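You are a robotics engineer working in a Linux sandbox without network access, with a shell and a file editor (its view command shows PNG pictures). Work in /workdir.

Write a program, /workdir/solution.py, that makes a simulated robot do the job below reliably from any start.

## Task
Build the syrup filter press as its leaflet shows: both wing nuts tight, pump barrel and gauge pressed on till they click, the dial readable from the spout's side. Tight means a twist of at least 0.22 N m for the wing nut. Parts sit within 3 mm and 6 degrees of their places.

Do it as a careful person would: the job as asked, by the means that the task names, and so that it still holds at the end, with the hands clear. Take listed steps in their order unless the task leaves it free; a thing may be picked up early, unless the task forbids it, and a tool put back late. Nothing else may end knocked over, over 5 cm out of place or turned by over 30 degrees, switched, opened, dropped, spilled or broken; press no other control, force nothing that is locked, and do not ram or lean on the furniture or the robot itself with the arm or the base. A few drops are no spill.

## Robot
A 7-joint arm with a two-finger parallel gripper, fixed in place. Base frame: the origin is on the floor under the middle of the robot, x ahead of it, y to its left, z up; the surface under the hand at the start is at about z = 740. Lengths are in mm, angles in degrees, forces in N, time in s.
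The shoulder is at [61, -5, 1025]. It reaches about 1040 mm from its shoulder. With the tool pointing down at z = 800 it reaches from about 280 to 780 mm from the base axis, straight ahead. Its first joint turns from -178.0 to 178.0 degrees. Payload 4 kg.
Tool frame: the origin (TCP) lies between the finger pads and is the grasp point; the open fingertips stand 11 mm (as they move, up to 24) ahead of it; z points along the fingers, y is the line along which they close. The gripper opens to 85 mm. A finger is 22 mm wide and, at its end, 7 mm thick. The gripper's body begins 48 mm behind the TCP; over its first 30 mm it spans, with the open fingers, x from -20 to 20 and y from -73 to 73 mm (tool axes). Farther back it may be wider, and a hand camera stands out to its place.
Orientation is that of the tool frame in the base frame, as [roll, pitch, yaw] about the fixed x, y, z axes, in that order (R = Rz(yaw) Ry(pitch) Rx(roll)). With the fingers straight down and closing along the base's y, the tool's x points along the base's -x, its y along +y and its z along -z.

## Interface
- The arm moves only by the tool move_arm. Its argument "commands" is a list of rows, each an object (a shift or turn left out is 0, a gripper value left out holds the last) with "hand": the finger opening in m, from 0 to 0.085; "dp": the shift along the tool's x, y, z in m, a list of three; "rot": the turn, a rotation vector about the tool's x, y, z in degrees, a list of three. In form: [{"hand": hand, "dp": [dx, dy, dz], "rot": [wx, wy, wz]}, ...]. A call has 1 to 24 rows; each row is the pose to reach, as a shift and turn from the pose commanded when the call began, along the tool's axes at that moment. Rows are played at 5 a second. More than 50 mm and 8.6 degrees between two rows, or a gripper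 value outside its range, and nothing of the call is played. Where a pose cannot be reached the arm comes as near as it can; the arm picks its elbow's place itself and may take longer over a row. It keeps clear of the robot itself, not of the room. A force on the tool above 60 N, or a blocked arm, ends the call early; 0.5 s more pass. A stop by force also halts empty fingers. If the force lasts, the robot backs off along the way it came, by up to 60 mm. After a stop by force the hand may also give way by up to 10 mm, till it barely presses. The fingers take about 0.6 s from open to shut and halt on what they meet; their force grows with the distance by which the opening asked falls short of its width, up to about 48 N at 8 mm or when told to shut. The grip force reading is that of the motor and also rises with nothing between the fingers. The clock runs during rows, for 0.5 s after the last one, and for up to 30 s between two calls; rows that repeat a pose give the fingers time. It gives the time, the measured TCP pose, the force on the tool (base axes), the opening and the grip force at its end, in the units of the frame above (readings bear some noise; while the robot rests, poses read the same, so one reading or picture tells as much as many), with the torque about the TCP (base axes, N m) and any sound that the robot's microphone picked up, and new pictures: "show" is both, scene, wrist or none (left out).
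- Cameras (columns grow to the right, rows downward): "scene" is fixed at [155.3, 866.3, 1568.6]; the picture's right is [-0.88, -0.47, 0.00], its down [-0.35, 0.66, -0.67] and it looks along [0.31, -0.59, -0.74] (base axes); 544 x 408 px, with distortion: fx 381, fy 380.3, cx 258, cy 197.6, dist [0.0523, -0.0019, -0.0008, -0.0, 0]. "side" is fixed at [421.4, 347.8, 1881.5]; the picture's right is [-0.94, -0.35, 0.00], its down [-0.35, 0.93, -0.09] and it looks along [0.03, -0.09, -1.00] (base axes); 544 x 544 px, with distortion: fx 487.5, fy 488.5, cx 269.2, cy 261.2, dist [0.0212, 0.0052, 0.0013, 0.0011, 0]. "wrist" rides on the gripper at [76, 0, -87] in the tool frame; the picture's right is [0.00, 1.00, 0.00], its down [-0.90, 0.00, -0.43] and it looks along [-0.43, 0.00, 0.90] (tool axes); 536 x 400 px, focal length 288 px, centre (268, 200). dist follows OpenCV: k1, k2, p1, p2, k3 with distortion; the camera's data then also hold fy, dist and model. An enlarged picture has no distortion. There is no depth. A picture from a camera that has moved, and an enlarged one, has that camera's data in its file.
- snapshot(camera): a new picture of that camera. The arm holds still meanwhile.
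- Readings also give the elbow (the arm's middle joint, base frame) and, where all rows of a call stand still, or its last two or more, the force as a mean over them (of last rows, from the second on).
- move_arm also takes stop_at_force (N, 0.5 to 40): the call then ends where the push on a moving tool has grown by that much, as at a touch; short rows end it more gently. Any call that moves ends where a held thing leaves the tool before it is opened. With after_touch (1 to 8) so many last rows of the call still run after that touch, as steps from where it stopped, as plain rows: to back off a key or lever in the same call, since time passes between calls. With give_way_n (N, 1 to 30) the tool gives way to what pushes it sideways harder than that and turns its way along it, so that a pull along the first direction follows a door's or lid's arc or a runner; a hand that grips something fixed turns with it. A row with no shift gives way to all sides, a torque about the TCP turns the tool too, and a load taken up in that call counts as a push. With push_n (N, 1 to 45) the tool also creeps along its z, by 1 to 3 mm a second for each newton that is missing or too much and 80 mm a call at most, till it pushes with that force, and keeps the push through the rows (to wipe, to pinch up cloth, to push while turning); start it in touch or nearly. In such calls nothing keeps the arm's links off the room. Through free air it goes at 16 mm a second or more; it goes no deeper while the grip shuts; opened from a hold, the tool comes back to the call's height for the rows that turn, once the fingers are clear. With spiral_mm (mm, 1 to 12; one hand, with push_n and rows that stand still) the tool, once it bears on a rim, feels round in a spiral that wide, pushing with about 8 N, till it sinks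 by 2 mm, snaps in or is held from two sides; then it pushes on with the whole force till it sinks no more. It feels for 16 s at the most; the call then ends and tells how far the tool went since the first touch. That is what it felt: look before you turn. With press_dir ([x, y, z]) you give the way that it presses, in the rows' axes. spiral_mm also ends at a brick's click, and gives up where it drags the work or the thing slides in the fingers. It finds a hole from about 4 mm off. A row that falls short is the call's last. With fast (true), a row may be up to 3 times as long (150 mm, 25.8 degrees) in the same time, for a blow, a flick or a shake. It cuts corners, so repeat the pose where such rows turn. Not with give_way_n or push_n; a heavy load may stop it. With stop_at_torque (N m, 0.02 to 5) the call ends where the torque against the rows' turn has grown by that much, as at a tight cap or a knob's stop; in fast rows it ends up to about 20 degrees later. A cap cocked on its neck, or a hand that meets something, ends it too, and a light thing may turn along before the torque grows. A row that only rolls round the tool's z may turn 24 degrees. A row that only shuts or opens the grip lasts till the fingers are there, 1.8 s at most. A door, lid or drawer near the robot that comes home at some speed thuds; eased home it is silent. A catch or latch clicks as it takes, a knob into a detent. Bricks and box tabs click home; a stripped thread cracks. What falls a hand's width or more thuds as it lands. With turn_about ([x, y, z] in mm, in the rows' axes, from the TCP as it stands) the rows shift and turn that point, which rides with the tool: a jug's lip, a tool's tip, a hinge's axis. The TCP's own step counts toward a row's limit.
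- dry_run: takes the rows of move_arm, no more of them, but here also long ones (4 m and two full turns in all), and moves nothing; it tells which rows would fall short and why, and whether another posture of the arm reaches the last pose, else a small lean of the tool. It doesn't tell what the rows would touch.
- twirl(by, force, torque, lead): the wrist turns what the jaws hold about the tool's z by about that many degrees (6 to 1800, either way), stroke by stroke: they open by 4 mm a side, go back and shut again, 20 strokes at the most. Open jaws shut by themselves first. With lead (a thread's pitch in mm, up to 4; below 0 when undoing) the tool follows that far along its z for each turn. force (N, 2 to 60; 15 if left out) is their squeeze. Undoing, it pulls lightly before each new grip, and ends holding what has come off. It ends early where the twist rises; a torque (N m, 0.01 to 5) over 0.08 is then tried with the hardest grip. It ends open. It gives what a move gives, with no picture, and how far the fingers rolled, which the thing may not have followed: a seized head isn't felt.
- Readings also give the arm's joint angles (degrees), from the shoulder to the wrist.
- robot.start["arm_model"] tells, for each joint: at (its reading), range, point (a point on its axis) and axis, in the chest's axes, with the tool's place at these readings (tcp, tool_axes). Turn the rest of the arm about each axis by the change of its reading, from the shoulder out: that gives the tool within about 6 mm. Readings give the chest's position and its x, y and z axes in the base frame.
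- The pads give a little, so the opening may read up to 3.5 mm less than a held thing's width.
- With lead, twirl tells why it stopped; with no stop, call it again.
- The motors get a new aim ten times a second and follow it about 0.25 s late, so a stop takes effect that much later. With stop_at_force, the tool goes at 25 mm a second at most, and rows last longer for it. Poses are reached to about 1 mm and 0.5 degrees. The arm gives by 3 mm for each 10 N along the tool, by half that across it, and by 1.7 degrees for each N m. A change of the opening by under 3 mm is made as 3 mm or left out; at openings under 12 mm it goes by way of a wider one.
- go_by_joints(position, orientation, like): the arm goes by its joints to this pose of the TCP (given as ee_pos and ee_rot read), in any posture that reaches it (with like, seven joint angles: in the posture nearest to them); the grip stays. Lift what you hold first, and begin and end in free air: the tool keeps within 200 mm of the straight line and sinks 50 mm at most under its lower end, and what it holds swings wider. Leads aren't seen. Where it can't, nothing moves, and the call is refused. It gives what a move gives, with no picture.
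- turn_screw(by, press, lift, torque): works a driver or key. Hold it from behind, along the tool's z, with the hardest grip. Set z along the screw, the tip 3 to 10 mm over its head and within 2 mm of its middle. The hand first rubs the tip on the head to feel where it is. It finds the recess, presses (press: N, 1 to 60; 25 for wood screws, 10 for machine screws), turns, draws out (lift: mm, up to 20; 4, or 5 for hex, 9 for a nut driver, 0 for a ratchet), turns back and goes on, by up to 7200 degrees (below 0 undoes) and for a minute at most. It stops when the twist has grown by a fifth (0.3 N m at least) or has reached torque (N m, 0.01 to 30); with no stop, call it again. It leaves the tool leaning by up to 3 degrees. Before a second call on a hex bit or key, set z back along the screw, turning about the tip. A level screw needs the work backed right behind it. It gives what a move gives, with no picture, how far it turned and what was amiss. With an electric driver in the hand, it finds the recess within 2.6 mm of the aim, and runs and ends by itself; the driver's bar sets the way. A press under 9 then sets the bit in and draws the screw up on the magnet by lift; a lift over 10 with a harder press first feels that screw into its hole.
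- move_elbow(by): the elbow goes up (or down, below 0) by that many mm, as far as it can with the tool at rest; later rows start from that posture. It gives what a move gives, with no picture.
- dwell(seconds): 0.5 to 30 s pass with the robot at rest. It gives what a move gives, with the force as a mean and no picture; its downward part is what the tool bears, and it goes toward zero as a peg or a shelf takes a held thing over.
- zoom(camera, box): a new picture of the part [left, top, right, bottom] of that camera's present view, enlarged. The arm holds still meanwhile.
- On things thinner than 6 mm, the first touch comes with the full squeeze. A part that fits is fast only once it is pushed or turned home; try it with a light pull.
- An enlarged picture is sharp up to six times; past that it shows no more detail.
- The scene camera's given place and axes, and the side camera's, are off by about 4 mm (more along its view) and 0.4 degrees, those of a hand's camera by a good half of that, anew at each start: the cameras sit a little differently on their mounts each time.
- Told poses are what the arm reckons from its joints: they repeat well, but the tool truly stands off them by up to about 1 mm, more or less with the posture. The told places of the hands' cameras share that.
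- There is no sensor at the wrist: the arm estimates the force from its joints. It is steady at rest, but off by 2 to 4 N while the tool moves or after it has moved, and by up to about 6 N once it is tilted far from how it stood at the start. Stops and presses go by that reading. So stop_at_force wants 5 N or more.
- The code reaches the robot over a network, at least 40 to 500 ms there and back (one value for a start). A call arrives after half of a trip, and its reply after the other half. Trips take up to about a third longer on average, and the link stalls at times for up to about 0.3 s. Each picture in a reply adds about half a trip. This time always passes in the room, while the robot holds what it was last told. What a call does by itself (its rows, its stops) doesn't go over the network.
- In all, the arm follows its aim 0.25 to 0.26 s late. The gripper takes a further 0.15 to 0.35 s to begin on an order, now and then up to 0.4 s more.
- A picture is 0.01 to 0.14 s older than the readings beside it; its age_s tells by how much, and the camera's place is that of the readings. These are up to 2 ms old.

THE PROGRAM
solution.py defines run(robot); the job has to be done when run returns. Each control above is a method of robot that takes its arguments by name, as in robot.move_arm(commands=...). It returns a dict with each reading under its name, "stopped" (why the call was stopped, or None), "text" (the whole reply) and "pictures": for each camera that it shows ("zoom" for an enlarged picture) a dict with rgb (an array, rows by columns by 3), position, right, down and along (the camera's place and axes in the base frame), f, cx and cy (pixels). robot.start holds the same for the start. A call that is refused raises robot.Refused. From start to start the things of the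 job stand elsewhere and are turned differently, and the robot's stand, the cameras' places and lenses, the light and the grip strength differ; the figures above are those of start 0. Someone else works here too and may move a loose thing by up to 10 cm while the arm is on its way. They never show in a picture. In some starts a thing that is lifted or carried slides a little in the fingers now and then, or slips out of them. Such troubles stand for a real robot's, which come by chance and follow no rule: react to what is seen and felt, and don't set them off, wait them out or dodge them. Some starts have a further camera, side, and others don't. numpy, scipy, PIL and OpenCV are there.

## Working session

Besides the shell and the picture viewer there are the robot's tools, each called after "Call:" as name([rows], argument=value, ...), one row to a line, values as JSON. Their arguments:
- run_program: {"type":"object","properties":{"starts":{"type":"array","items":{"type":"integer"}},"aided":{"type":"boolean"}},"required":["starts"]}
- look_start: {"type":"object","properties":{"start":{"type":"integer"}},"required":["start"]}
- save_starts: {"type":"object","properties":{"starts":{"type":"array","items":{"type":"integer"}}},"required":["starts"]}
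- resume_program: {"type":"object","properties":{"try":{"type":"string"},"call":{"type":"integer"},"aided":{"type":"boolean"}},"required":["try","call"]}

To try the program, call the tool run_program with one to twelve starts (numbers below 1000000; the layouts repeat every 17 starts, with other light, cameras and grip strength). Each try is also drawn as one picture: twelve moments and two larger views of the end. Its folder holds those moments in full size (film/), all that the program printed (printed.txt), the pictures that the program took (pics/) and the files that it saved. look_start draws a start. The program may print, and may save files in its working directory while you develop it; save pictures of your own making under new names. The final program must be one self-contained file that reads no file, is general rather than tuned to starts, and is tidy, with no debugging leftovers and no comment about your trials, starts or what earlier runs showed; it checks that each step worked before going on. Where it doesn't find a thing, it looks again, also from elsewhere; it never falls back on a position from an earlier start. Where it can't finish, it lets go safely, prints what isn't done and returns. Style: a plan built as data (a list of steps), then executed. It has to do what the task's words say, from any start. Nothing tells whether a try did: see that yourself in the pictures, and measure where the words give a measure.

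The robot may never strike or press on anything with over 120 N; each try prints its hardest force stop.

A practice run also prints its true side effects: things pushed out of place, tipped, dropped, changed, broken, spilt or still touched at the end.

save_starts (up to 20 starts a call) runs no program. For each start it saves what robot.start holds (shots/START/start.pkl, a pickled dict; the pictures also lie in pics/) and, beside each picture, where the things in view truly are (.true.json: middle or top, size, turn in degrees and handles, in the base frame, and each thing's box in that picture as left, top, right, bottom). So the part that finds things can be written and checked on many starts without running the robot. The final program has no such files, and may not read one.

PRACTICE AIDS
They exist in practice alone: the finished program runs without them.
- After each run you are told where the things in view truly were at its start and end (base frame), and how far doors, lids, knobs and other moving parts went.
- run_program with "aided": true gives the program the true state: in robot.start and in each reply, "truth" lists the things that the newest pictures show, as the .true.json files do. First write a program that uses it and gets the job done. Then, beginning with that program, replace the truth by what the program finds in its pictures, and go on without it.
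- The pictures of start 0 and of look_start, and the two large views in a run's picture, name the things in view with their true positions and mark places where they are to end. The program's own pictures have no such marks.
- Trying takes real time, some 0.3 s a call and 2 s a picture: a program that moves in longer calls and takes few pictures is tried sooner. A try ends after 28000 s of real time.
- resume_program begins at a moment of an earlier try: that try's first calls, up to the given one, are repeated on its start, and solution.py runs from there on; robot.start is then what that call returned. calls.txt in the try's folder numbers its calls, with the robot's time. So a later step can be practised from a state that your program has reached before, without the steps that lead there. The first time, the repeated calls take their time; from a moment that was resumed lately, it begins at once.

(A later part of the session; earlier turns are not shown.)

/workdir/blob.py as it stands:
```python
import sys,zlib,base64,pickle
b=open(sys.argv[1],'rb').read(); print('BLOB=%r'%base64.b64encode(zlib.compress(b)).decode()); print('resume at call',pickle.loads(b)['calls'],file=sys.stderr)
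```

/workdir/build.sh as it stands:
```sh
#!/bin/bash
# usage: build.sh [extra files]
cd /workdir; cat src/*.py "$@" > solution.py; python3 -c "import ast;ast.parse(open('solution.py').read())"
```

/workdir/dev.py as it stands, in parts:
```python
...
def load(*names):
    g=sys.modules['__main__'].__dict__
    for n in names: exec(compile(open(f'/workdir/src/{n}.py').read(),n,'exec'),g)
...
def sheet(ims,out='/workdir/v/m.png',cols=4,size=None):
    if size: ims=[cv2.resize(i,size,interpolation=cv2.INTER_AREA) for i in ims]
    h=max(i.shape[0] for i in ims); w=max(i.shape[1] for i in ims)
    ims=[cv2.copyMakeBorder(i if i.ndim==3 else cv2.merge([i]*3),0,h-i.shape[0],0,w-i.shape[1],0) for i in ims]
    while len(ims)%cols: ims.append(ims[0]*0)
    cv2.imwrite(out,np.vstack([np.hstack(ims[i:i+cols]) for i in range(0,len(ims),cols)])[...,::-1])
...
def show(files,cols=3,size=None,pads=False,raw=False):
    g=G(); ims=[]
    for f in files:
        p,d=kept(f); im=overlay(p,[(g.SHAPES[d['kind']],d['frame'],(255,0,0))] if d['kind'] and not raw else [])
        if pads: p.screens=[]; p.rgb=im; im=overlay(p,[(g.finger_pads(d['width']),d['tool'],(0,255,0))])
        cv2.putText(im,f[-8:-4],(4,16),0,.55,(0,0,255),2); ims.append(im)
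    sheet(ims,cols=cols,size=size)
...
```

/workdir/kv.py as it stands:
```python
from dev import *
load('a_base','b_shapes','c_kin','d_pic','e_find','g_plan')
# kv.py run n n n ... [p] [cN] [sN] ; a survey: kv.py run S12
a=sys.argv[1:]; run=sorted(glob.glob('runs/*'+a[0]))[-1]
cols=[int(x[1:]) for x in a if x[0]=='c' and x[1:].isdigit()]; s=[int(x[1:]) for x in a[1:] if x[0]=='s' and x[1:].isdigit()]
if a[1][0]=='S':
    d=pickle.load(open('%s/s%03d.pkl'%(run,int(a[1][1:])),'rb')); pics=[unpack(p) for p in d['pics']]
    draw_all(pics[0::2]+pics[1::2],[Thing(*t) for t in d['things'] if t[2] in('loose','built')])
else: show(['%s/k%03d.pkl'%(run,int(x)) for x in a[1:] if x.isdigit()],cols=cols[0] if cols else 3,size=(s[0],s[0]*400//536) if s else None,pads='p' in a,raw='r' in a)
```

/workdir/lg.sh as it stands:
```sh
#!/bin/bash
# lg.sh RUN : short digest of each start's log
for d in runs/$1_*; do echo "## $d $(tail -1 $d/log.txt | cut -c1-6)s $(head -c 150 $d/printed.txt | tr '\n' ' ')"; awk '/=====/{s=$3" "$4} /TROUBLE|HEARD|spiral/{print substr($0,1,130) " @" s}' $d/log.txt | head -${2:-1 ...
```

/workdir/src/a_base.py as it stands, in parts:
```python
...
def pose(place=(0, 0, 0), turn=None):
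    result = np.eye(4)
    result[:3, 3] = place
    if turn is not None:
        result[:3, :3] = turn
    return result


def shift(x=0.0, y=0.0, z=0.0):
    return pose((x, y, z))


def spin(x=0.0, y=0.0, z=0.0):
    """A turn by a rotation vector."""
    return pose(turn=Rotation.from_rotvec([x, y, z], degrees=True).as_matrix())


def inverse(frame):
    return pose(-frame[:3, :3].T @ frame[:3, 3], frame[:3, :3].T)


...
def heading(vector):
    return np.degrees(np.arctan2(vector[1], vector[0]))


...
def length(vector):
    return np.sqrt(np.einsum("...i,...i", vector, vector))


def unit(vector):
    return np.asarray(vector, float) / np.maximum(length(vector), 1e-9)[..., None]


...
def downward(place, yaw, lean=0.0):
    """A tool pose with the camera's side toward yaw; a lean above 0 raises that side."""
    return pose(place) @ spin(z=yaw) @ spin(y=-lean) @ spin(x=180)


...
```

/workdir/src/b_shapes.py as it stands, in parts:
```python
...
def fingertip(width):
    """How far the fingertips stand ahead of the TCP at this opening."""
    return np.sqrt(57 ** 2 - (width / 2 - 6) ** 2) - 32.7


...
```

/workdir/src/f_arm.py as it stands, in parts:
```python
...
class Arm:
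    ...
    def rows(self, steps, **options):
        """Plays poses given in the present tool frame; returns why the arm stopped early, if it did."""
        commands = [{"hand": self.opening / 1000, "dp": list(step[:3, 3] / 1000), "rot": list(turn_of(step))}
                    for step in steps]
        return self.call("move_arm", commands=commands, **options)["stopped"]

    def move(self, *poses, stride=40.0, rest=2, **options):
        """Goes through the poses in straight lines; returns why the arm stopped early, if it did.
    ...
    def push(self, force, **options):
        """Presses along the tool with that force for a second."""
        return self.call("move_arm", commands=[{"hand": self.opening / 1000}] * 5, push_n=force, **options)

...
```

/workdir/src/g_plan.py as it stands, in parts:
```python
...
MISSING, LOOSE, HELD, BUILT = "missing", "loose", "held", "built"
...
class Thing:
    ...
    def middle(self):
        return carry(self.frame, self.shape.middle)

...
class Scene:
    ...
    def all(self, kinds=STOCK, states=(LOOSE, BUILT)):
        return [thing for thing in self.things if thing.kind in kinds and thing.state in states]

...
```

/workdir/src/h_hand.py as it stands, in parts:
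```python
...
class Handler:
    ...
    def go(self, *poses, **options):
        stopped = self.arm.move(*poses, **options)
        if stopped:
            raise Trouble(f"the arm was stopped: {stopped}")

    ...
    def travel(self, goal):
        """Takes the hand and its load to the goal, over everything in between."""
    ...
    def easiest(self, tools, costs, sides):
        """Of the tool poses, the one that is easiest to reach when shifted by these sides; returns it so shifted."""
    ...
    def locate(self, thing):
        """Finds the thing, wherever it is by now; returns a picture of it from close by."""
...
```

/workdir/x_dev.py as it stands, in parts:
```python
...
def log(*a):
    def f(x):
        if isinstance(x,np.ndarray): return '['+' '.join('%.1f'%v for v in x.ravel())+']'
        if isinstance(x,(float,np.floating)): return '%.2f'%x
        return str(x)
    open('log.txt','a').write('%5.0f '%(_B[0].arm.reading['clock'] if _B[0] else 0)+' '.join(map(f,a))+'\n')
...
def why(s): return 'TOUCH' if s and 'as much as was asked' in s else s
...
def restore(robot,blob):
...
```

```bash
cd /workdir; ./lg.sh 018 14; awk '/===== pump barrel/{p=1} p' runs/018_start40/log.txt | grep -v "search\|tray" | head -90
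```

```text
## runs/018_start34  2203 s Stopped, as the plunger does not slide down. Not done: plunger. 
  223 spiral it sank and bears again, or is h [0.9 0.1 -1.8] [-1.0 -0.9 2.4] @second pad
  887    HEARD thud @second wing
 1050 spiral it sank and bears again, or is h [-1.5 0.5 2.9] [-0.8 0.0 0.0] @second wing
 1439    HEARD snap @gauge 
 1564 spiral  [0.2 -1.7 4.2] [4.2 0.7 6.1] @pump barrel
 1594    HEARD snap @pump barrel
 1661 spiral  [0.8 1.3 5.2] [-3.0 -1.6 7.9] @plunger 
 1680 spiral  [0.3 0.8 5.0] [0.8 -4.5 8.0] @plunger 
 1698 spiral  [1.5 1.3 5.0] [-2.4 -1.2 9.1] @plunger 
 1717 spiral  [1.5 1.2 5.0] [-4.5 -3.5 8.3] @plunger 
 1717 TROUBLE the plunger does not slide down @plunger 
 1757 spiral  [0.4 -0.0 5.0] [2.3 -4.0 7.3] @plunger 
 1776 spiral  [1.0 0.6 5.1] [-3.2 -1.6 7.0] @plunger 
 1795 spiral  [1.8 1.6 5.0] [-3.5 -6.3 9.8] @plunger 
## runs/018_start38   255 s Stopped, as there is no room to take the pad. Not done: second pad, waffle plate, third pad, second frame, fourth pad, head plate, first wing nut, sec
  184    HEARD thud @second pad
  184 TROUBLE the arm was stopped: stopped in row 4: the held thing left the tool; the commanded pose is now the measured one @second pad
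  202 TROUBLE there is no room to take the pad @second pad
  215 TROUBLE there is no room to take the pad @second pad
  228 TROUBLE there is no room to take the pad @second pad
  242 TROUBLE there is no room to take the pad @second pad
  255 TROUBLE there is no room to take the pad @second pad
## runs/018_start40  2178 s Stopped, as the plunger does not slide down. Not done: plunger. 
  334    HEARD thud @third pad
  334 TROUBLE the arm was stopped on its way: the held thing left the tool; the commanded pose is now the measured one @third pad
  998 TROUBLE the nut slipped out of the fingers @second wing
 1419    HEARD snap @gauge 
 1454 TROUBLE the arm was stopped: stopped in row 5: the held thing left the tool; the commanded pose is now the measured one @pump barrel
 1529 spiral  [0.8 -0.3 3.0] [-1.5 1.8 5.2] @pump barrel
 1558    HEARD snap @pump barrel
 1628 spiral  [0.5 0.8 4.6] [-3.7 -0.2 9.6] @plunger 
 1647 spiral  [2.3 2.1 4.2] [-4.9 -1.4 9.4] @plunger 
 1665 spiral  [0.9 -0.1 3.8] [3.2 0.1 6.5] @plunger 
 1684 spiral  [-0.2 1.0 3.5] [0.1 -5.2 8.4] @plunger 
 1684 TROUBLE the plunger does not slide down @plunger 
 1726 spiral  [0.6 0.0 5.3] [0.9 -4.1 9.3] @plunger 
 1745 spiral  [3.6 3.8 4.8] [-1.4 1.2 8.0] @plunger 
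## runs/018_start41   865 s Stopped, as the fingers met something on their way to the nut. Not done: first wing nut, second wing nut, gauge, pump barrel, plunger. 
  367 spiral it sank and bears again, or is h [-0.2 -1.3 -0.8] [-0.1 -0.1 1.2] @third pad
  440 spiral it sank and bears again, or is h [-2.1 -1.2 32.4] [1.2 -0.7 0.2] @second frame
  448 spiral it sank and bears again, or is h [0.7 -2.5 -1.6] [0.6 0.7 0.6] @second frame
  513 spiral it sank and bears again, or is h [-3.0 -1.8 20.7] [0.4 0.2 -0.5] @fourth pad
  520 spiral it sank and bears again, or is h [0.5 -0.9 5.0] [0.7 0.6 0.8] @fourth pad
  715 TROUBLE the fingers missed the nut @first wing
  746 TROUBLE the fingers met something on their way to the nut @first wing
  776 TROUBLE the fingers met something on their way to the nut @first wing
  805 TROUBLE the fingers met something on their way to the nut @first wing
  835 TROUBLE the fingers met something on their way to the nut @first wing
  865 TROUBLE the fingers met something on their way to the nut @first wing
## runs/018_start43   164 s Stopped, as there is no room to take the pad. Not done: first pad, first frame, second pad, waffle plate, third pad, second frame, fourth pad, head pl
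   90 TROUBLE the arm was stopped: stopped in row 9: the held thing left the tool; the commanded pose is now the measured one @first pad
  108 TROUBLE there is no room to take the pad @first pad
  122 TROUBLE there is no room to take the pad @first pad
  135 TROUBLE there is no room to take the pad @first pad
  150 TROUBLE there is no room to take the pad @first pad
  164 TROUBLE there is no room to take the pad @first pad
 1426 ===== pump barrel
 1436 sits pump barrel [102.2 -364.9 -114.2] 0.29 0.29
 1436 grip barrel 33 True slant 0.25 [0.0 0.0 69.3]
 1443 measure barrel 0.66 [-0.3 0.1 -0.7] [0.1 -0.0 0.5] k147
 1443 grip barrel 33 True slant 0.23 [0.0 0.0 69.3]
 1446 measure barrel 0.63 [0.0 -0.2 -0.3] [0.1 -0.1 0.1] k148
 1451 at grip None [0.1 -0.2 0.3] [1.1 0.8 2.0]
 1453 gripped 32.80 44.70 [1.0 1.5 2.1]
 1454    STOP move_arm stopped in row 5: the held thing left the tool; the commanded pose is now the measured one
 1454 TROUBLE the arm was stopped: stopped in row 5: the held thing left the tool; the commanded pose is now the measured one
 1469 sits pump barrel [102.3 -365.0 -114.6] 0.11 0.11
 1469 grip barrel 33 True slant 0.10 [0.0 0.0 69.3]
 1476 measure barrel 0.60 [-0.3 -0.1 -0.5] [-0.1 -0.0 -1.4] k151
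 1476 grip barrel 33 True slant 0.13 [0.0 0.0 69.3]
 1479 measure barrel 0.64 [0.1 -0.2 -0.2] [0.2 -0.2 0.1] k152
 1484 at grip None [-0.6 -0.4 0.4] [0.8 0.9 0.8]
 1485 gripped 32.00 39.80 [0.7 1.0 0.9]
 1487 held barrel 0.59 [-0.9 -0.4 0.6] [0.1 0.1 -0.1] k153
 1499 measure stand 0.49 [-0.0 -0.5 0.0] [-0.1 0.1 -0.1] k154
 1499 measure head 0.62 [-0.2 0.3 0.1] [-0.0 0.2 0.1] k155
 1504 held barrel 0.62 [0.3 -0.1 -0.2] [0.1 0.1 -0.1] k156
 1510 over [-0.4 0.4 3.5] [0.0 0.1 0.3] [-0.1 0.8 -0.3]
 1512 slide TOUCH [0.0 0.0 4.9] [0.6 0.3 0.8]
 1529 spiral  [0.8 -0.3 3.0] [-1.5 1.8 5.2]
 1530 slide None [1.0 -1.3 2.6] [-3.1 1.1 16.0]
 1540 sits pump barrel [0.1 0.3 5.4] 0.53 0.53
 1553 touch TOUCH [-0.5 0.1 1.1] [1.2 1.8 2.6]
 1555 push 10 [-0.2 0.3 1.0] [-0.3 1.4 11.1] 22.60
 1557 push 15 [0.4 0.5 1.1] [-0.9 1.2 14.9] 23.00
 1558    HEARD snap
 1558 push 20 [-0.1 0.6 -3.5] [-2.5 1.0 15.5] 22.60
 1562 up [-0.4 -0.1 16.4] [-0.5 2.7 -0.3] 22.60
 1566 measure stand 0.72 [0.7 -0.7 -1.0] [-0.0 -0.1 -0.0] k159
 1566 measure barrel 0.71 [-0.2 0.6 -3.4] [0.2 -0.1 -6.6] k160
 1566 sits pump barrel [-0.2 0.9 2.0] 0.23 0.23
 1566 CHECKPOINT 12 call 748 cpu 225
 1566 ===== plunger
 1576 sits plunger [168.7 -244.8 -133.1] 0.14 0.14
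 1576 grip plunger 30 True slant 0.13 [0.0 0.0 99.6]
 1580 measure plunger 0.61 [-0.4 -0.1 -1.2] [0.1 -0.0 0.3] k163
 1580 grip plunger 30 True slant 0.11 [-0.0 -0.0 99.6]
 1583 measure plunger 0.61 [-0.2 -0.3 0.1] [-0.0 0.1 -0.1] k164
 1589 at grip None [-0.2 0.2 0.3] [1.7 0.5 1.3]
 1590 gripped 29.60 35.50 [1.7 0.4 1.4]
 1592 held plunger 0.61 [0.0 0.0 0.1] [0.2 -0.1 0.1] k165
 1598 measure stand 0.61 [-0.5 1.4 1.3] [-0.0 -0.1 0.1] k166
 1598 measure barrel 0.62 [0.2 -1.5 -1.4] [-0.1 0.0 -0.1] k167
 1601 held plunger 0.61 [0.3 -0.0 -0.0] [0.0 0.2 0.1] k168
 1606 over [-0.4 -0.7 3.2] [-0.2 0.2 -0.2] [0.3 1.7 1.8]
 1611 slide TOUCH [-0.3 -0.1 4.6] [0.5 2.0 1.4]
 1628 spiral  [0.5 0.8 4.6] [-3.7 -0.2 9.6]
 1630 slide TOUCH [1.2 0.9 4.5] [0.5 1.3 1.1]
 1647 spiral  [2.3 2.1 4.2] [-4.9 -1.4 9.4]
 1648 slide None [1.0 0.7 4.2] [-6.7 -1.3 20.6]
 1665 spiral  [0.9 -0.1 3.8] [3.2 0.1 6.5]
 1667 slide TOUCH [0.0 0.6 3.9] [0.7 2.4 0.2]
 1684 spiral  [-0.2 1.0 3.5] [0.1 -5.2 8.4]
 1684 TROUBLE the plunger does not slide down
 1696 measure stand 0.65 [-0.1 -0.0 -0.7] [0.0 0.0 -0.1] k169
 1696 measure barrel 0.46 [-0.2 3.1 0.1] [-0.5 -0.2 -0.0] k170
 1698 held plunger 0.63 [-4.8 -0.4 -1.9] [0.3 -3.3 0.0] k171
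 1704 over [-0.0 -0.1 3.5] [-0.0 -0.1 0.1] [1.0 1.9 0.7]
 1708 slide TOUCH [0.1 -0.8 5.3] [2.3 0.9 2.8]
 1726 spiral  [0.6 0.0 5.3] [0.9 -4.1 9.3]
 1728 slide TOUCH [1.5 2.0 5.1] [-0.3 1.5 2.8]
 1745 spiral  [3.6 3.8 4.8] [-1.4 1.2 8.0]
 1746 slide TOUCH [-0.0 -0.3 4.9] [1.1 0.7 1.1]
 1764 spiral  [0.1 -0.6 4.5] [3.7 0.6 7.7]
 1765 slide TOUCH [0.4 -0.2 4.3] [0.0 1.0 1.2]
 1782 spiral  [-0.7 -0.8 4.1] [1.5 -1.8 9.3]
 1782 TROUBLE the plunger does not slide down
 1794 measure stand 0.70 [0.3 -0.1 0.6] [-0.0 0.0 0.1] k172
 1794 measure barrel 0.49 [-0.4 -0.7 -0.0] [-0.3 -0.8 0.1] k173
 1796 held plunger 0.60 [-6.0 0.4 -2.3] [-0.2 -3.8 -0.3] k174
 1802 over [-0.0 -0.8 3.5] [-0.1 -0.0 -0.1] [1.4 2.4 1.7]
 1807 slide TOUCH [0.9 -0.2 5.0] [1.6 -0.1 2.6]
 1824 spiral  [0.7 -1.4 4.4] [4.2 -2.4 6.4]
 1825 slide TOUCH [0.1 0.4 4.3] [0.2 0.2 1.5]
 1843 spiral  [0.7 1.1 3.9] [-0.1 -4.4 9.5]
 1844 slide TOUCH [1.3 1.6 4.2] [-0.8 1.3 1.6]
 1862 spiral  [1.4 1.4 3.6] [1.6 -2.5 9.6]
 1863 slide TOUCH [-0.2 0.4 3.8] [-0.3 1.1 2.2]
 1880 spiral  [-0.5 0.1 3.5] [1.5 -3.2 9.0]
 1880 TROUBLE the plunger does not slide down
 1892 measure stand 0.71 [-0.2 0.1 0.1] [0.0 0.0 0.0] k175
 1892 measure barrel 0.64 [0.6 -2.4 -0.2] [-0.6 -0.5 -0.0] k176
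 1894 held plunger 0.59 [-3.7 0.2 -2.2] [-0.1 -2.4 -0.3] k177
 1900 over [-0.6 -0.1 3.4] [0.1 -0.0 -0.1] [2.0 1.1 2.5]
 1904 slide TOUCH [0.4 0.3 4.7] [1.6 1.5 2.2]
 1922 spiral  [0.2 0.4 4.6] [1.4 -4.2 9.2]
```

```bash
cd /workdir && export OMP_NUM_THREADS=1; tail -32 runs/018_start38/log.txt | head -22; echo; sed -n '/first pad/,$p' runs/018_start43/log.txt | head -30; echo;  sed -n '/first wing/,$p' runs/018_start41/log.txt | head -60
```

```text
  192   gone nut 0.58 [284.2 645.2 759.0]
  192 search pad 0.75 [311.6 520.9 752.4] 10.26
  192 search nut 0.15 [285.6 646.3 745.1] 2.28
  192 search nut 0.15 [285.6 646.3 745.1] 2.28
  196 search pad 0.71 [311.0 521.0 748.7] 10.81 k25 k26
  200 search nut 0.33 [283.8 646.2 743.3] 1.49
  200 search nut 0.33 [283.8 646.2 743.3] 1.49
  202 search pad 0.79 [311.2 521.3 750.5] 12.46 k27 k28
  202   tray 0.50 [-1.7 -0.6 -0.1]
  202 search pad 0.77 [208.7 537.8 759.0] 0.92
  202 sits second pad [-73.1 33.0 -56.4] 17.39 12.46
  202 TROUBLE there is no room to take the pad
  215 search pad 0.77 [311.1 521.1 751.0] 11.72 k29 k30
  215   tray 0.49 [-0.6 0.0 -0.1]
  215 search pad 0.78 [209.3 537.9 759.8] 0.75
  215 sits second pad [-73.1 32.9 -55.9] 16.77 11.72
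  215 TROUBLE there is no room to take the pad
  228 search pad 0.82 [311.1 521.2 750.1] 12.08 k31 k32
  228   tray 0.50 [0.2 -0.1 -0.1]
  228 search pad 0.77 [208.8 537.8 759.2] 0.85
  228 sits second pad [-73.2 33.0 -56.7] 17.08 12.08
  228 TROUBLE there is no room to take the pad

   30 ===== first pad
   65 search pad 0.80 [21.5 654.3 758.3] 0.40 k2 k3
   65   tray 0.36 [-3.3 1.8 0.0]
   65 search pad 0.76 [83.9 592.0 758.3] 1.28
   65 sits first pad [-372.0 224.1 -31.5] 26.63 0.40
   65 grip pad 58.00 True slant 0.24 [-0.1 0.0 20.0]
   74 measure pad 0.88 [0.1 -0.1 1.0] [0.5 -0.4 0.1] k4
   74 grip pad 58.00 True slant 0.23 [0.1 -0.0 19.0]
   76 measure pad 0.88 [-0.2 -0.1 -0.5] [-0.1 0.1 -0.0] k5
   81 at grip None [0.5 -0.2 0.4] [-0.8 -0.5 -0.7]
   83 gripped 58.10 55.50 [-0.6 -0.6 -0.5]
   84 held pad 0.79 [0.2 -0.6 0.6] [-0.3 -0.4 -0.1] k6
   90    STOP move_arm stopped in row 9: the held thing left the tool; the commanded pose is now the measured one
   90 TROUBLE the arm was stopped: stopped in row 9: the held thing left the tool; the commanded pose is now the measured one
   98 search pad 0.75 [420.4 320.3 761.9] 34.48
  102 search pad 0.82 [420.1 319.1 755.0] 32.86 k7 k8
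  108 search pad 0.83 [420.5 318.9 756.2] 33.28 k9 k10
  108 search frame 0.69 [418.6 240.3 758.3] 0.66
  108   tray 0.43 [1.3 -1.8 -0.1]
  108 sits first pad [26.9 -111.2 -33.6] 39.57 33.28
  108 TROUBLE there is no room to take the pad
  122 search pad 0.83 [420.2 319.2 756.4] 33.32 k11 k12
  122 search frame 0.66 [418.4 240.8 758.5] 0.93
  122   tray 0.45 [-0.1 0.3 -0.1]
  122 sits first pad [26.7 -111.0 -33.4] 39.60 33.32
  122 TROUBLE there is no room to take the pad
  135 search pad 0.84 [420.3 319.0 756.0] 33.00 k13 k14
  135 search frame 0.67 [418.2 240.1 757.9] 0.61
  135   tray 0.44 [-0.7 -0.0 -0.1]
  135 sits first pad [26.7 -111.2 -33.8] 39.32 33.00

  641 ===== first wing nut
  656 search nut 0.71 [135.5 674.7 754.3] 91.46 k81 k82
  656   tray 0.40 [-1.6 0.4 -0.2]
  656 sits first wing nut [-197.3 250.7 -108.3] 91.46 91.46
  656 grip nut 23 False slant 0.00 [-5.7 17.1 11.0]
  662 measure nut 0.81 [0.5 -1.2 -3.0] [-1.5 0.4 -1.4] k83
  662 grip nut 23 False slant 0.00 [-7.0 19.8 10.6]
  665 measure nut 0.81 [0.4 -0.2 0.0] [-0.2 0.1 -0.3] k84
  670 at grip None [-0.5 0.1 0.2] [0.5 0.6 -0.6]
  671 gripped 22.40 41.80 [0.7 0.6 -0.8]
  673 held nut 0.80 [0.8 0.9 -0.6] [-2.7 0.4 3.5] k85
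  676 held nut 0.83 [-0.2 0.1 1.1] [-0.3 -4.9 0.7] k86
  682 down None [0.2 0.4 -2.6] [0.0 -0.6 4.0] slant 4.74
  691 search nut 0.65 [22.3 637.8 754.7] 90.30 k87 k88
  691   tray 0.39 [0.0 0.6 -0.3]
  691 sits first wing nut [-310.5 213.7 -107.9] 90.30 90.30
  691 grip nut 38 True slant 10.00 [-5.6 13.5 22.8]
  703 measure nut 0.61 [-0.1 0.0 -0.4] [0.2 1.1 -0.3] k89
  703 grip nut 38 True slant 10.00 [-5.5 13.8 19.5]
  706 measure nut 0.66 [-0.7 -0.4 -0.3] [1.2 0.0 1.4] k90
  712 at grip None [-0.4 -0.5 -1.1] [0.7 0.8 2.1]
  713 gripped 29.70 0.60 [1.0 0.2 4.8]
  715 TROUBLE the fingers missed the nut
  728   gone nut 0.03 [32.1 642.0 753.8]
  728 search nut 0.46 [20.2 617.5 759.1] 121.13
  731 search nut 0.68 [20.1 617.7 759.0] 119.65 k91 k92
  731   tray 0.58 [3.3 -0.8 -0.7]
  731 sits first wing nut [-312.7 193.7 -103.6] 119.65 119.65
  731 grip nut 38 True slant 0.00 [-0.1 19.2 2.1]
  738 measure nut 0.70 [-0.0 -0.3 -0.6] [0.4 -0.3 0.3] k93
  738 grip nut 38 True slant 0.00 [-0.1 16.6 3.4]
  741 measure nut 0.71 [-0.2 -0.1 -0.1] [-0.1 -0.0 -0.2] k94
  746 at grip TOUCH [-0.1 -0.4 -8.7] [-0.2 -0.7 1.0]
  746 TROUBLE the fingers met something on their way to the nut
  761 search nut 0.63 [20.1 617.8 759.0] 120.48 k95 k96
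  761   tray 0.59 [-0.5 1.4 -0.3]
  761 sits first wing nut [-312.7 193.8 -103.5] 120.48 120.48
  761 grip nut 38 True slant 10.00 [-0.1 16.8 -1.4]
  767 measure nut 0.66 [0.2 0.0 0.1] [-0.2 0.1 0.0] k97
  767 grip nut 38 True slant 10.00 [-0.1 16.9 -1.3]
  770 measure nut 0.72 [-0.1 -0.3 -0.3] [-0.4 0.3 0.0] k98
  776 at grip None [0.0 -0.0 -3.0] [0.4 -0.6 4.9]
  776 TROUBLE the fingers met something on their way to the nut
  791 search nut 0.58 [20.2 617.9 759.8] 120.61 k99 k100
  791   tray 0.59 [0.4 -0.4 -0.1]
  791 sits first wing nut [-312.6 193.9 -102.8] 120.61 120.61
  791 grip nut 38 True slant 10.00 [-0.1 16.3 -1.0]
  797 measure nut 0.63 [-0.1 -0.5 -1.0] [-0.2 0.0 0.0] k101
  797 grip nut 38 True slant 0.00 [-0.0 18.1 2.4]
  800 measure nut 0.70 [-0.1 -0.1 -0.4] [-0.2 0.2 -0.1] k102
  805 at grip TOUCH [-0.1 -0.8 -6.9] [-0.2 0.3 0.6]
  805 TROUBLE the fingers met something on their way to the nut
  820 search nut 0.63 [20.2 617.6 759.1] 120.48 k103 k104
  820   tray 0.56 [-0.2 0.0 -0.0]
  820 sits first wing nut [-312.6 193.6 -103.5] 120.48 120.48
  820 grip nut 38 True slant 10.00 [-0.1 16.8 -1.4]
  826 measure nut 0.68 [-0.5 -0.2 -1.2] [-0.3 0.2 0.0] k105
  826 grip nut 38 True slant 10.00 [-0.0 16.5 -0.9]
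  830 measure nut 0.72 [0.2 -0.2 0.3] [-0.5 0.4 0.1] k106
  835 at grip None [-0.6 -0.3 -4.3] [0.4 -2.1 6.3]
```

```bash
cd /workdir && export OMP_NUM_THREADS=1; python3 - <<'E'
from dev import *
load('a_base','b_shapes','c_kin','d_pic','e_find','g_plan')
show(['runs/018_start38/k027.pkl','runs/018_start38/k028.pkl','runs/018_start43/k009.pkl','runs/018_start43/k010.pkl','runs/018_start41/k081.pkl','runs/018_start41/k089.pkl','runs/018_start41/k090.pkl','runs/018_start41/k093.pkl','runs/018_start41/k094.pkl'],cols=3,size=(470,351))
E
```

```text
(no output)
```

View /workdir/v/m.png

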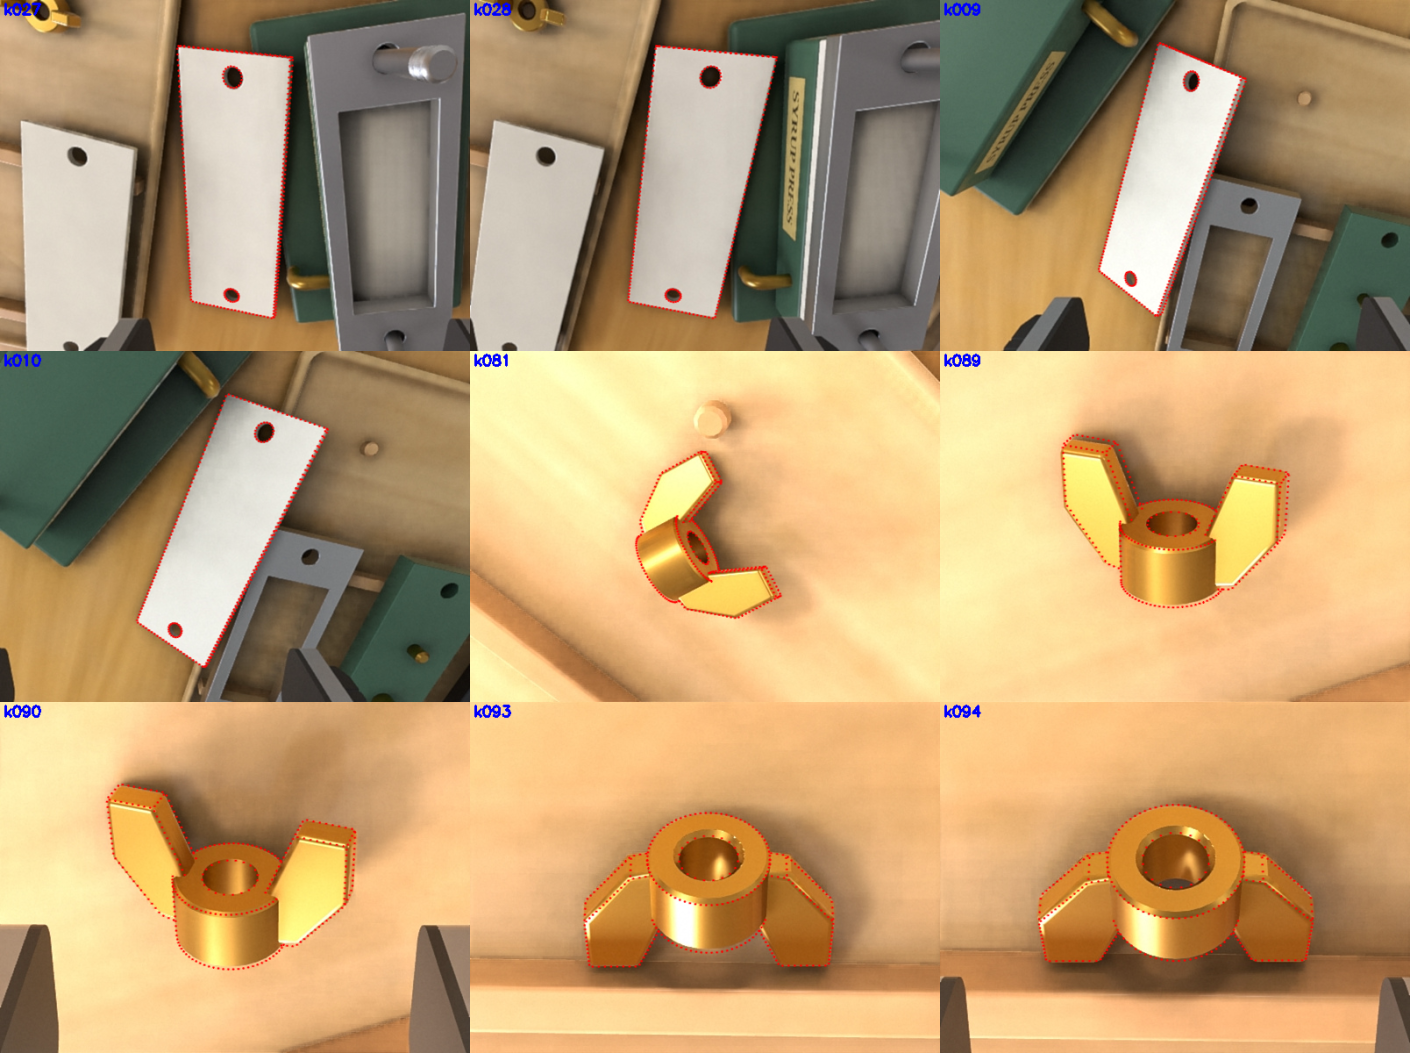

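```bash
cd /workdir && tail -22 runs/018_start38/calls.txt | cut -c1-110; tail -16 runs/018_start43/calls.txt | cut -c1-110; ls runs/018_start38 runs/018_start43 | grep cp; cat t_cp.py; cat t_top.py
```

```text
154 228.4 s move_arm
155 228.4 s zoom
156 228.6 s zoom
157 236.3 s dwell
158 238.5 s move_arm
159 239.8 s move_arm
160 239.9 s zoom
161 240.1 s zoom
162 241.8 s move_arm
163 241.9 s zoom
164 242.0 s zoom
165 249.7 s dwell
166 251.9 s move_arm
167 253.2 s move_arm
168 253.3 s zoom
169 253.5 s zoom
170 255.0 s move_arm
171 255.1 s zoom
172 255.2 s zoom
173 263.0 s dwell
174 265.2 s move_arm
175 267.0 s move_arm
83 148.2 s zoom
84 148.5 s zoom
85 150.1 s move_arm
86 150.2 s zoom
87 150.5 s zoom
88 158.4 s dwell
89 160.5 s move_arm
90 161.9 s move_arm
91 162.0 s zoom
92 162.3 s zoom
93 164.1 s move_arm
94 164.2 s zoom
95 164.4 s zoom
96 172.4 s dwell
97 174.5 s move_arm
98 176.4 s move_arm
cp_1.pkl
cp_2.pkl
exec(open('t_top.py').read().split("if __name__=='__main__':\n    ims")[0])
def from_cp(f):
    st=pickle.load(open(f,'rb')); b=Builder.__new__(Builder); b.scene=Scene(); b.held=b.pinch=b.in_hand=None
    for t,(k,F,s) in zip(b.scene.things,st['things']): t.frame,t.state=F,s
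    b.parts={PLAN[i]:b.scene.things[j] for i,j in st['parts'].items()}
    b.arm=FakeArm(); b.arm.chain=Chain.__new__(Chain); b.arm.chain.__dict__=st['chain']; b.arm.joints=np.array(st['reading']['joint angles'])
    return b
def kframe(run,n): return pickle.load(open('%s/k%03d.pkl'%(run,n),'rb'))['frame']
exec(open('t_plan.py').read().split("if __name__")[0])
def top(b,t,half=90,s=3,tool=None,pinch=None):
    R=b.scene.relief().fine; c=cells(t.middle)
    h=R[c[0]-half:c[0]+half,c[1]-half:c[1]+half]
    im=cv2.applyColorMap(np.uint8(np.clip((h-738)*5,0,255)),cv2.COLORMAP_TURBO)[...,::-1]
    im=cv2.resize(im,None,fx=s,fy=s,interpolation=cv2.INTER_NEAREST).copy()
    d=unit(np.array([60,0])-t.middle[:2]); p=np.array([half*s]*2); q=(p+d[::-1]*half*s*.9).astype(int)
    cv2.line(im,tuple(((p+q)//2).tolist()),tuple(q.tolist()),(255,255,255),1)
    if tool is not None:
        P=carry(tool,fingers(pinch.width,pinch.stroke).skin(2)); P=P[P[:,2]<P[:,2].min()+8]
        for u in (P[:,:2]-t.middle[:2]+half)*s: cv2.circle(im,(int(u[1]),int(u[0])),1,(255,255,255),-1)
    return im
if __name__=='__main__':
    ims=[]
    for a in sys.argv[1:]:
        i,k=a.split(':'); b=world(int(i)); t=max(b.scene.all((k,)),key=lambda t:(t.tilt>30,length(t.middle[:2])))
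        for step in PLAN[:8]:
            c=[u for u in b.scene.all((step.part,),(LOOSE,))]
            if c: c[0].frame,c[0].state=b.seats(step)[0],BUILT
        g=b.plan_grip(t,())
        im=top(b,t,tool=g and t.frame@g[1],pinch=g and g[0]); cv2.putText(im,a+' '+desc(b,t,g),(4,16),0,.6,(255,255,255),2); ims.append(im)
    sheet(ims,cols=min(4,len(ims)),size=(360,360))
```

```bash
cd /workdir && python3 blob.py runs/018_start38/cp_2.pkl > v/blob.py && cat > x_exp.py <<'E'
def run(robot):
    b=restore(robot,BLOB); arm=b.arm
    pad=min(b.scene.all(("pad",),(LOOSE,)),key=lambda t:length(t.middle[:2]-[22,725]))
    pad.frame=pose((311,521,750))@spin(z=55)
    b.locate(pad)
    for force,opening,dist in ((6,0,30),(10,0,30),(6,0,-30),(6,30,40),(15,0,40)):
        arm.opening=opening
        x=unit(pad.frame[:3,0]*[1,1,0]); x=x if x[1]<0 else -x
        top=pad.middle+45*x+[0,0,3+fingertip(opening)]
        tool=shift(z=-15)@b.easiest([shift(z=15)@downward(top,heading(x)+h,l) for h in (0,90,180,270) for l in (0,)],0.0,(0,))[0]
        b.travel(shift(z=30)@tool); b.go(shift(z=10)@tool)
        s=arm.move(shift(z=-8)@tool,stride=2,stop_at_force=5); log('touch',why(s),(arm.tool-tool)[:3,3],arm.force)
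        arm.push(force); log('pushed',(arm.tool-tool)[:3,3],arm.force)
        start=arm.tool; before=pad.middle
        steps=[inverse(start)@pose(x*d)@start for d in np.linspace(0,dist,9)[1:]]
        s=arm.rows(steps+steps[-1:],push_n=force); log('dragged',s,(arm.tool-start)[:3,3],arm.force)
        for _ in range(2): arm.move(shift(z=25)@arm.tool,stride=8)
        b.locate(pad); log('RESULT',force,opening,dist,pad.middle-before,(pad.middle-before)@x,pad.tilt,heading(pad.frame[:3,0]))
E
./build.sh x_dev.py v/blob.py x_exp.py
```

```text
resume at call 102
```

Call:
resume_program(try="018_start38", call=174)

```text
start 38: the program ran to its end; ended at 374 s after 73 calls; force stops 0; side effects: none; picture: runs/019_start38/film.png
truly, at the start (base frame, mm): filter press stand middle [383.0, 489.0, 809.0], turned -113.0 degrees; filter pad middle [22.0, 725.0, 760.0], turned 45.0 degrees; open frame middle [415.0, 312.0, 764.0], turned 47.0 degrees; filter pad middle [84.0, 663.0, 760.0], turned 45.0 degrees; waffle plate middle [545.0, 193.0, 764.0], turned 47.0 degrees; filter pad middle [146.0, 600.0, 760.0], turned 45.0 degrees; open frame middle [660.0, 191.0, 762.0], turned -136.0 degrees; filter pad middle [209.0, 538.0, 760.0], turned 45.0 degrees; head plate middle [480.0, 253.0, 771.0], turned 47.0 degrees; pump plunger middle [641.0, 408.0, 792.0], turned -105.0 degrees; wing nut middle [234.0, 808.0, 749.0], turned 57.0 degrees; wing nut middle [285.0, 646.0, 757.0], turned -45.0 degrees; pump barrel middle [710.0, 343.0, 756.0], turned -157.0 degrees; pressure gauge middle [516.0, 396.0, 760.0], turned -43.0 degrees; press plate tray middle [541.0, 254.0, 750.0], turned -43.0 degrees
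truly, at the end (base frame, mm): filter press stand middle [383.0, 489.0, 809.0], turned -113.0 degrees; filter pad middle [313.0, 549.0, 750.0], turned 64.0 degrees; open frame middle [415.0, 312.0, 764.0], turned 47.0 degrees; filter pad middle [84.0, 663.0, 760.0], turned 45.0 degrees; waffle plate middle [545.0, 193.0, 764.0], turned 47.0 degrees; filter pad middle [384.0, 488.0, 792.0], turned 67.0 degrees; open frame middle [384.0, 489.0, 801.0], turned -113.0 degrees; filter pad middle [209.0, 539.0, 760.0], turned 45.0 degrees; head plate middle [480.0, 253.0, 771.0], turned 47.0 degrees; pump plunger middle [641.0, 408.0, 792.0], turned -105.0 degrees; wing nut middle [234.0, 808.0, 749.0], turned 57.0 degrees; wing nut middle [285.0, 647.0, 757.0], turned -45.0 degrees; pump barrel middle [710.0, 343.0, 756.0], turned -157.0 degrees; pressure gauge middle [516.0, 396.0, 760.0], turned -43.0 degrees; filter press leaflet middle [521.0, 690.0, 873.0], turned -46.0 degrees; filter pad tray middle [145.0, 662.0, 749.0], turned -45.0 degrees
```

```bash
cd /workdir; grep -v "search\|tray" runs/019_start38/log.txt | cut -c1-170; cat runs/019_start38/printed.txt
```

```text
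  283 touch TOUCH [0.0 0.2 -1.7] [0.1 -0.5 0.9]
  285 pushed [0.1 0.0 -6.5] [-0.4 0.4 1.3]
  287 dragged None [-16.2 -24.1 -3.6] [2.4 1.9 4.4]
  294 RESULT 6 0 30 [-9.5 3.2 -1.2] 2.77 6.02 -118.05
  304 touch TOUCH [-0.1 0.5 -5.8] [0.1 -0.7 2.2]
  305 pushed [-0.1 0.6 -5.9] [-0.8 -2.9 9.2]
  307 dragged None [-11.5 -21.1 -2.5] [2.1 4.2 9.6]
  314 RESULT 10 0 30 [-0.1 -0.9 0.1] 0.82 6.21 61.76
  323 touch TOUCH [0.2 0.2 -6.0] [-0.5 1.1 2.0]
  325 pushed [0.2 0.2 -6.0] [-0.8 0.2 5.3]
  327 dragged None [13.4 25.0 1.2] [-2.8 -4.4 6.8]
  334 RESULT 6 0 -30 [13.3 24.1 1.7] -27.50 8.10 61.50
  343 touch TOUCH [0.7 0.4 -4.3] [0.2 0.4 1.4]
  344 pushed [1.3 1.4 -4.7] [-0.4 0.1 6.6]
  347 dragged None [-19.3 -35.1 -5.1] [0.9 3.6 3.8]
  354 RESULT 6 30 40 [0.1 0.3 0.4] -0.32 7.88 61.57
  363 touch None [0.7 0.3 -6.8] [-0.7 -0.2 4.0]
  364 pushed [0.7 0.3 -6.9] [-2.7 -4.8 16.4]
  367 dragged None [-16.8 -31.5 -5.0] [2.7 4.3 13.0]
  374 RESULT 15 0 40 [-1.2 0.9 -3.0] -0.17 8.39 64.09
```

```bash
cd /workdir && export OMP_NUM_THREADS=1; ls runs/019_start38/*.pkl | tr '\n' ' '; python3 kv.py 019_start38 1 3 5 7 9 11 s470
```

```text
runs/019_start38/k001.pkl runs/019_start38/k002.pkl runs/019_start38/k003.pkl runs/019_start38/k004.pkl runs/019_start38/k005.pkl runs/019_start38/k006.pkl runs/019_start38/k007.pkl runs/019_start38/k008.pkl runs/019_start38/k009.pkl runs/019_start38/k010.pkl runs/019_start38/k011.pkl runs/019_start38/k012.pkl 
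```

View /workdir/v/m.png

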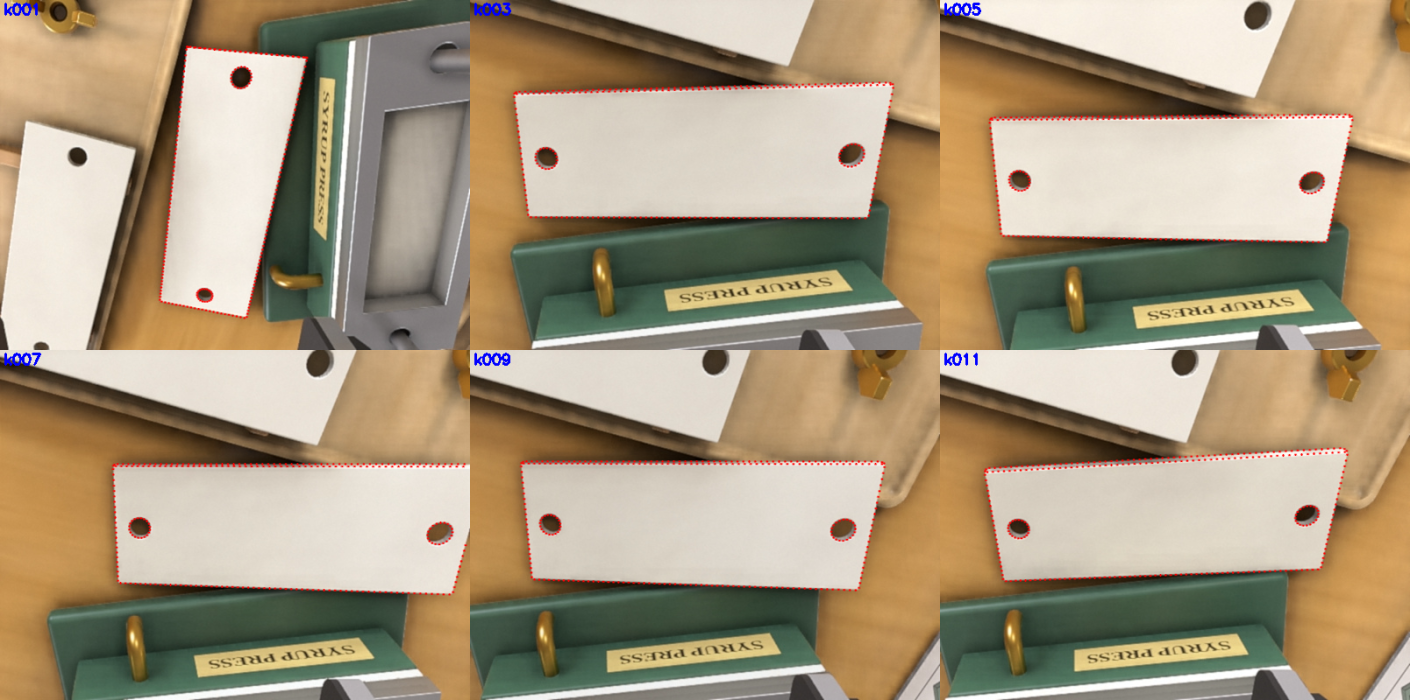

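```bash
cd /workdir && python3 - <<'E'
from dev import *
import json
ims=[]
for st in (0,4,7,9,12,15):
    f=sorted(glob.glob(f'shots/{st}/pics/*scene.png'))[0]; im=cv2.imread(f)[...,::-1].copy(); c=json.load(open(f[:-4]+'.json'))
    R=np.array([c['right'],c['down'],c['along']]); pos=np.array(c['position']); fx=c.get('fx',c.get('f'))
    for r in (200,300,900,1100):
        for a in range(-90,130,3):
            q=R@(np.array([r*np.cos(np.radians(a)),r*np.sin(np.radians(a)),740])-pos)
            if q[2]>50: cv2.circle(im,(int(c['cx']+fx*q[0]/q[2]),int(c['cy']+fx*q[1]/q[2])),1,(255,0,0),-1)
    ims.append(im)
sheet(ims,cols=3,size=(480,360))
E
```

```text
(no output)
```

View /workdir/v/m.png

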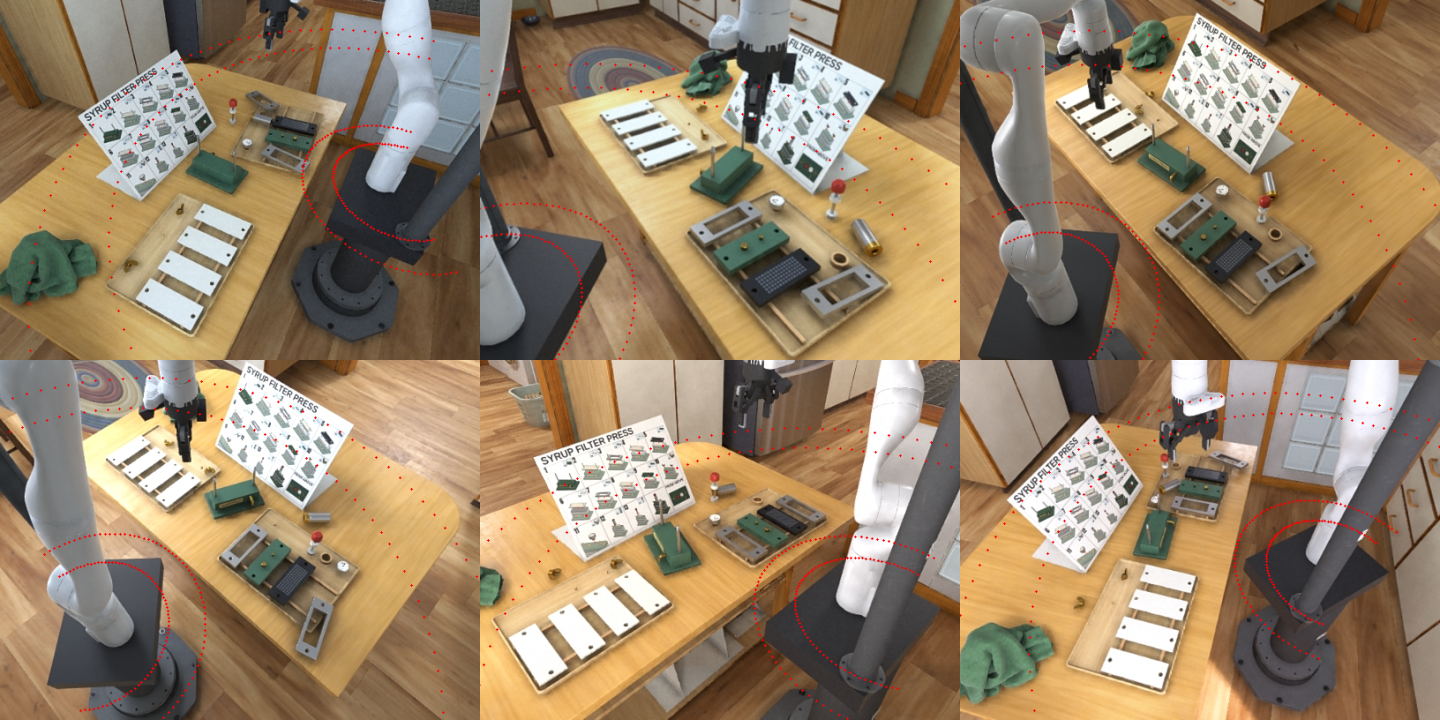

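```bash
cd /workdir && ls v | head -50; ls runs | head -40; ls runs/001*/pics | head -20
```

```text
a.png
a.txt
all_scene_0.png
all_scene_1.png
all_side_0.png
all_side_1.png
all_wrist_0.png
all_wrist_1.png
b.txt
blob.py
f1.txt
f2.txt
m.png
m1.png
m14.png
m15.png
m2.png
002_start0
003_start0
004_start0
005_start0
006_start0
006_start13
006_start3
006_start6
007_start1
007_start10
007_start11
007_start14
007_start15
007_start3
007_start5
007_start7
007_start8
007_start9
008_start1
008_start5
009_start3
009_start5
010_start5
011_start5
012_start5
013_start5
014_start0
014_start1
015_start0
015_start1
015_start2
015_start3
016_start17
016_start18
016_start19
016_start20
016_start21
017_start22
017_start23
017_start25ls: cannot access 'runs/001*/pics': No such file or directory
```

```bash
cd /workdir && ls pics | head; for r in 002 003; do ls runs/${r}_start0/pics | head -40 | tr '\n' ' '; echo; done; python3 - <<'E'
import cv2,glob,numpy as np
fs=sorted(glob.glob('runs/002_start0/pics/*.png')+glob.glob('runs/003_start0/pics/*.png'))
ims=[]
for f in fs:
    im=cv2.imread(f); 
    if (im.min(2)>190).mean()>0.35:
        im=cv2.resize(im,(268,200),interpolation=cv2.INTER_AREA); cv2.putText(im,f[5:8]+f[-14:-4],(3,14),0,.5,(0,0,255),2); ims.append(im)
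print(len(ims))
ims=ims[:20]
while len(ims)%5: ims.append(ims[0]*0)
cv2.imwrite('v/m.png',np.vstack([np.hstack(ims[i:i+5]) for i in range(0,len(ims),5)]))
E
```

```text
0ls: cannot access 'runs/002_start0/pics': No such file or directory
ls: cannot access 'runs/003_start0/pics': No such file or directory
Traceback (most recent call last):
  File "<stdin>", line 11, in <module>
ValueError: need at least one array to concatenate
```

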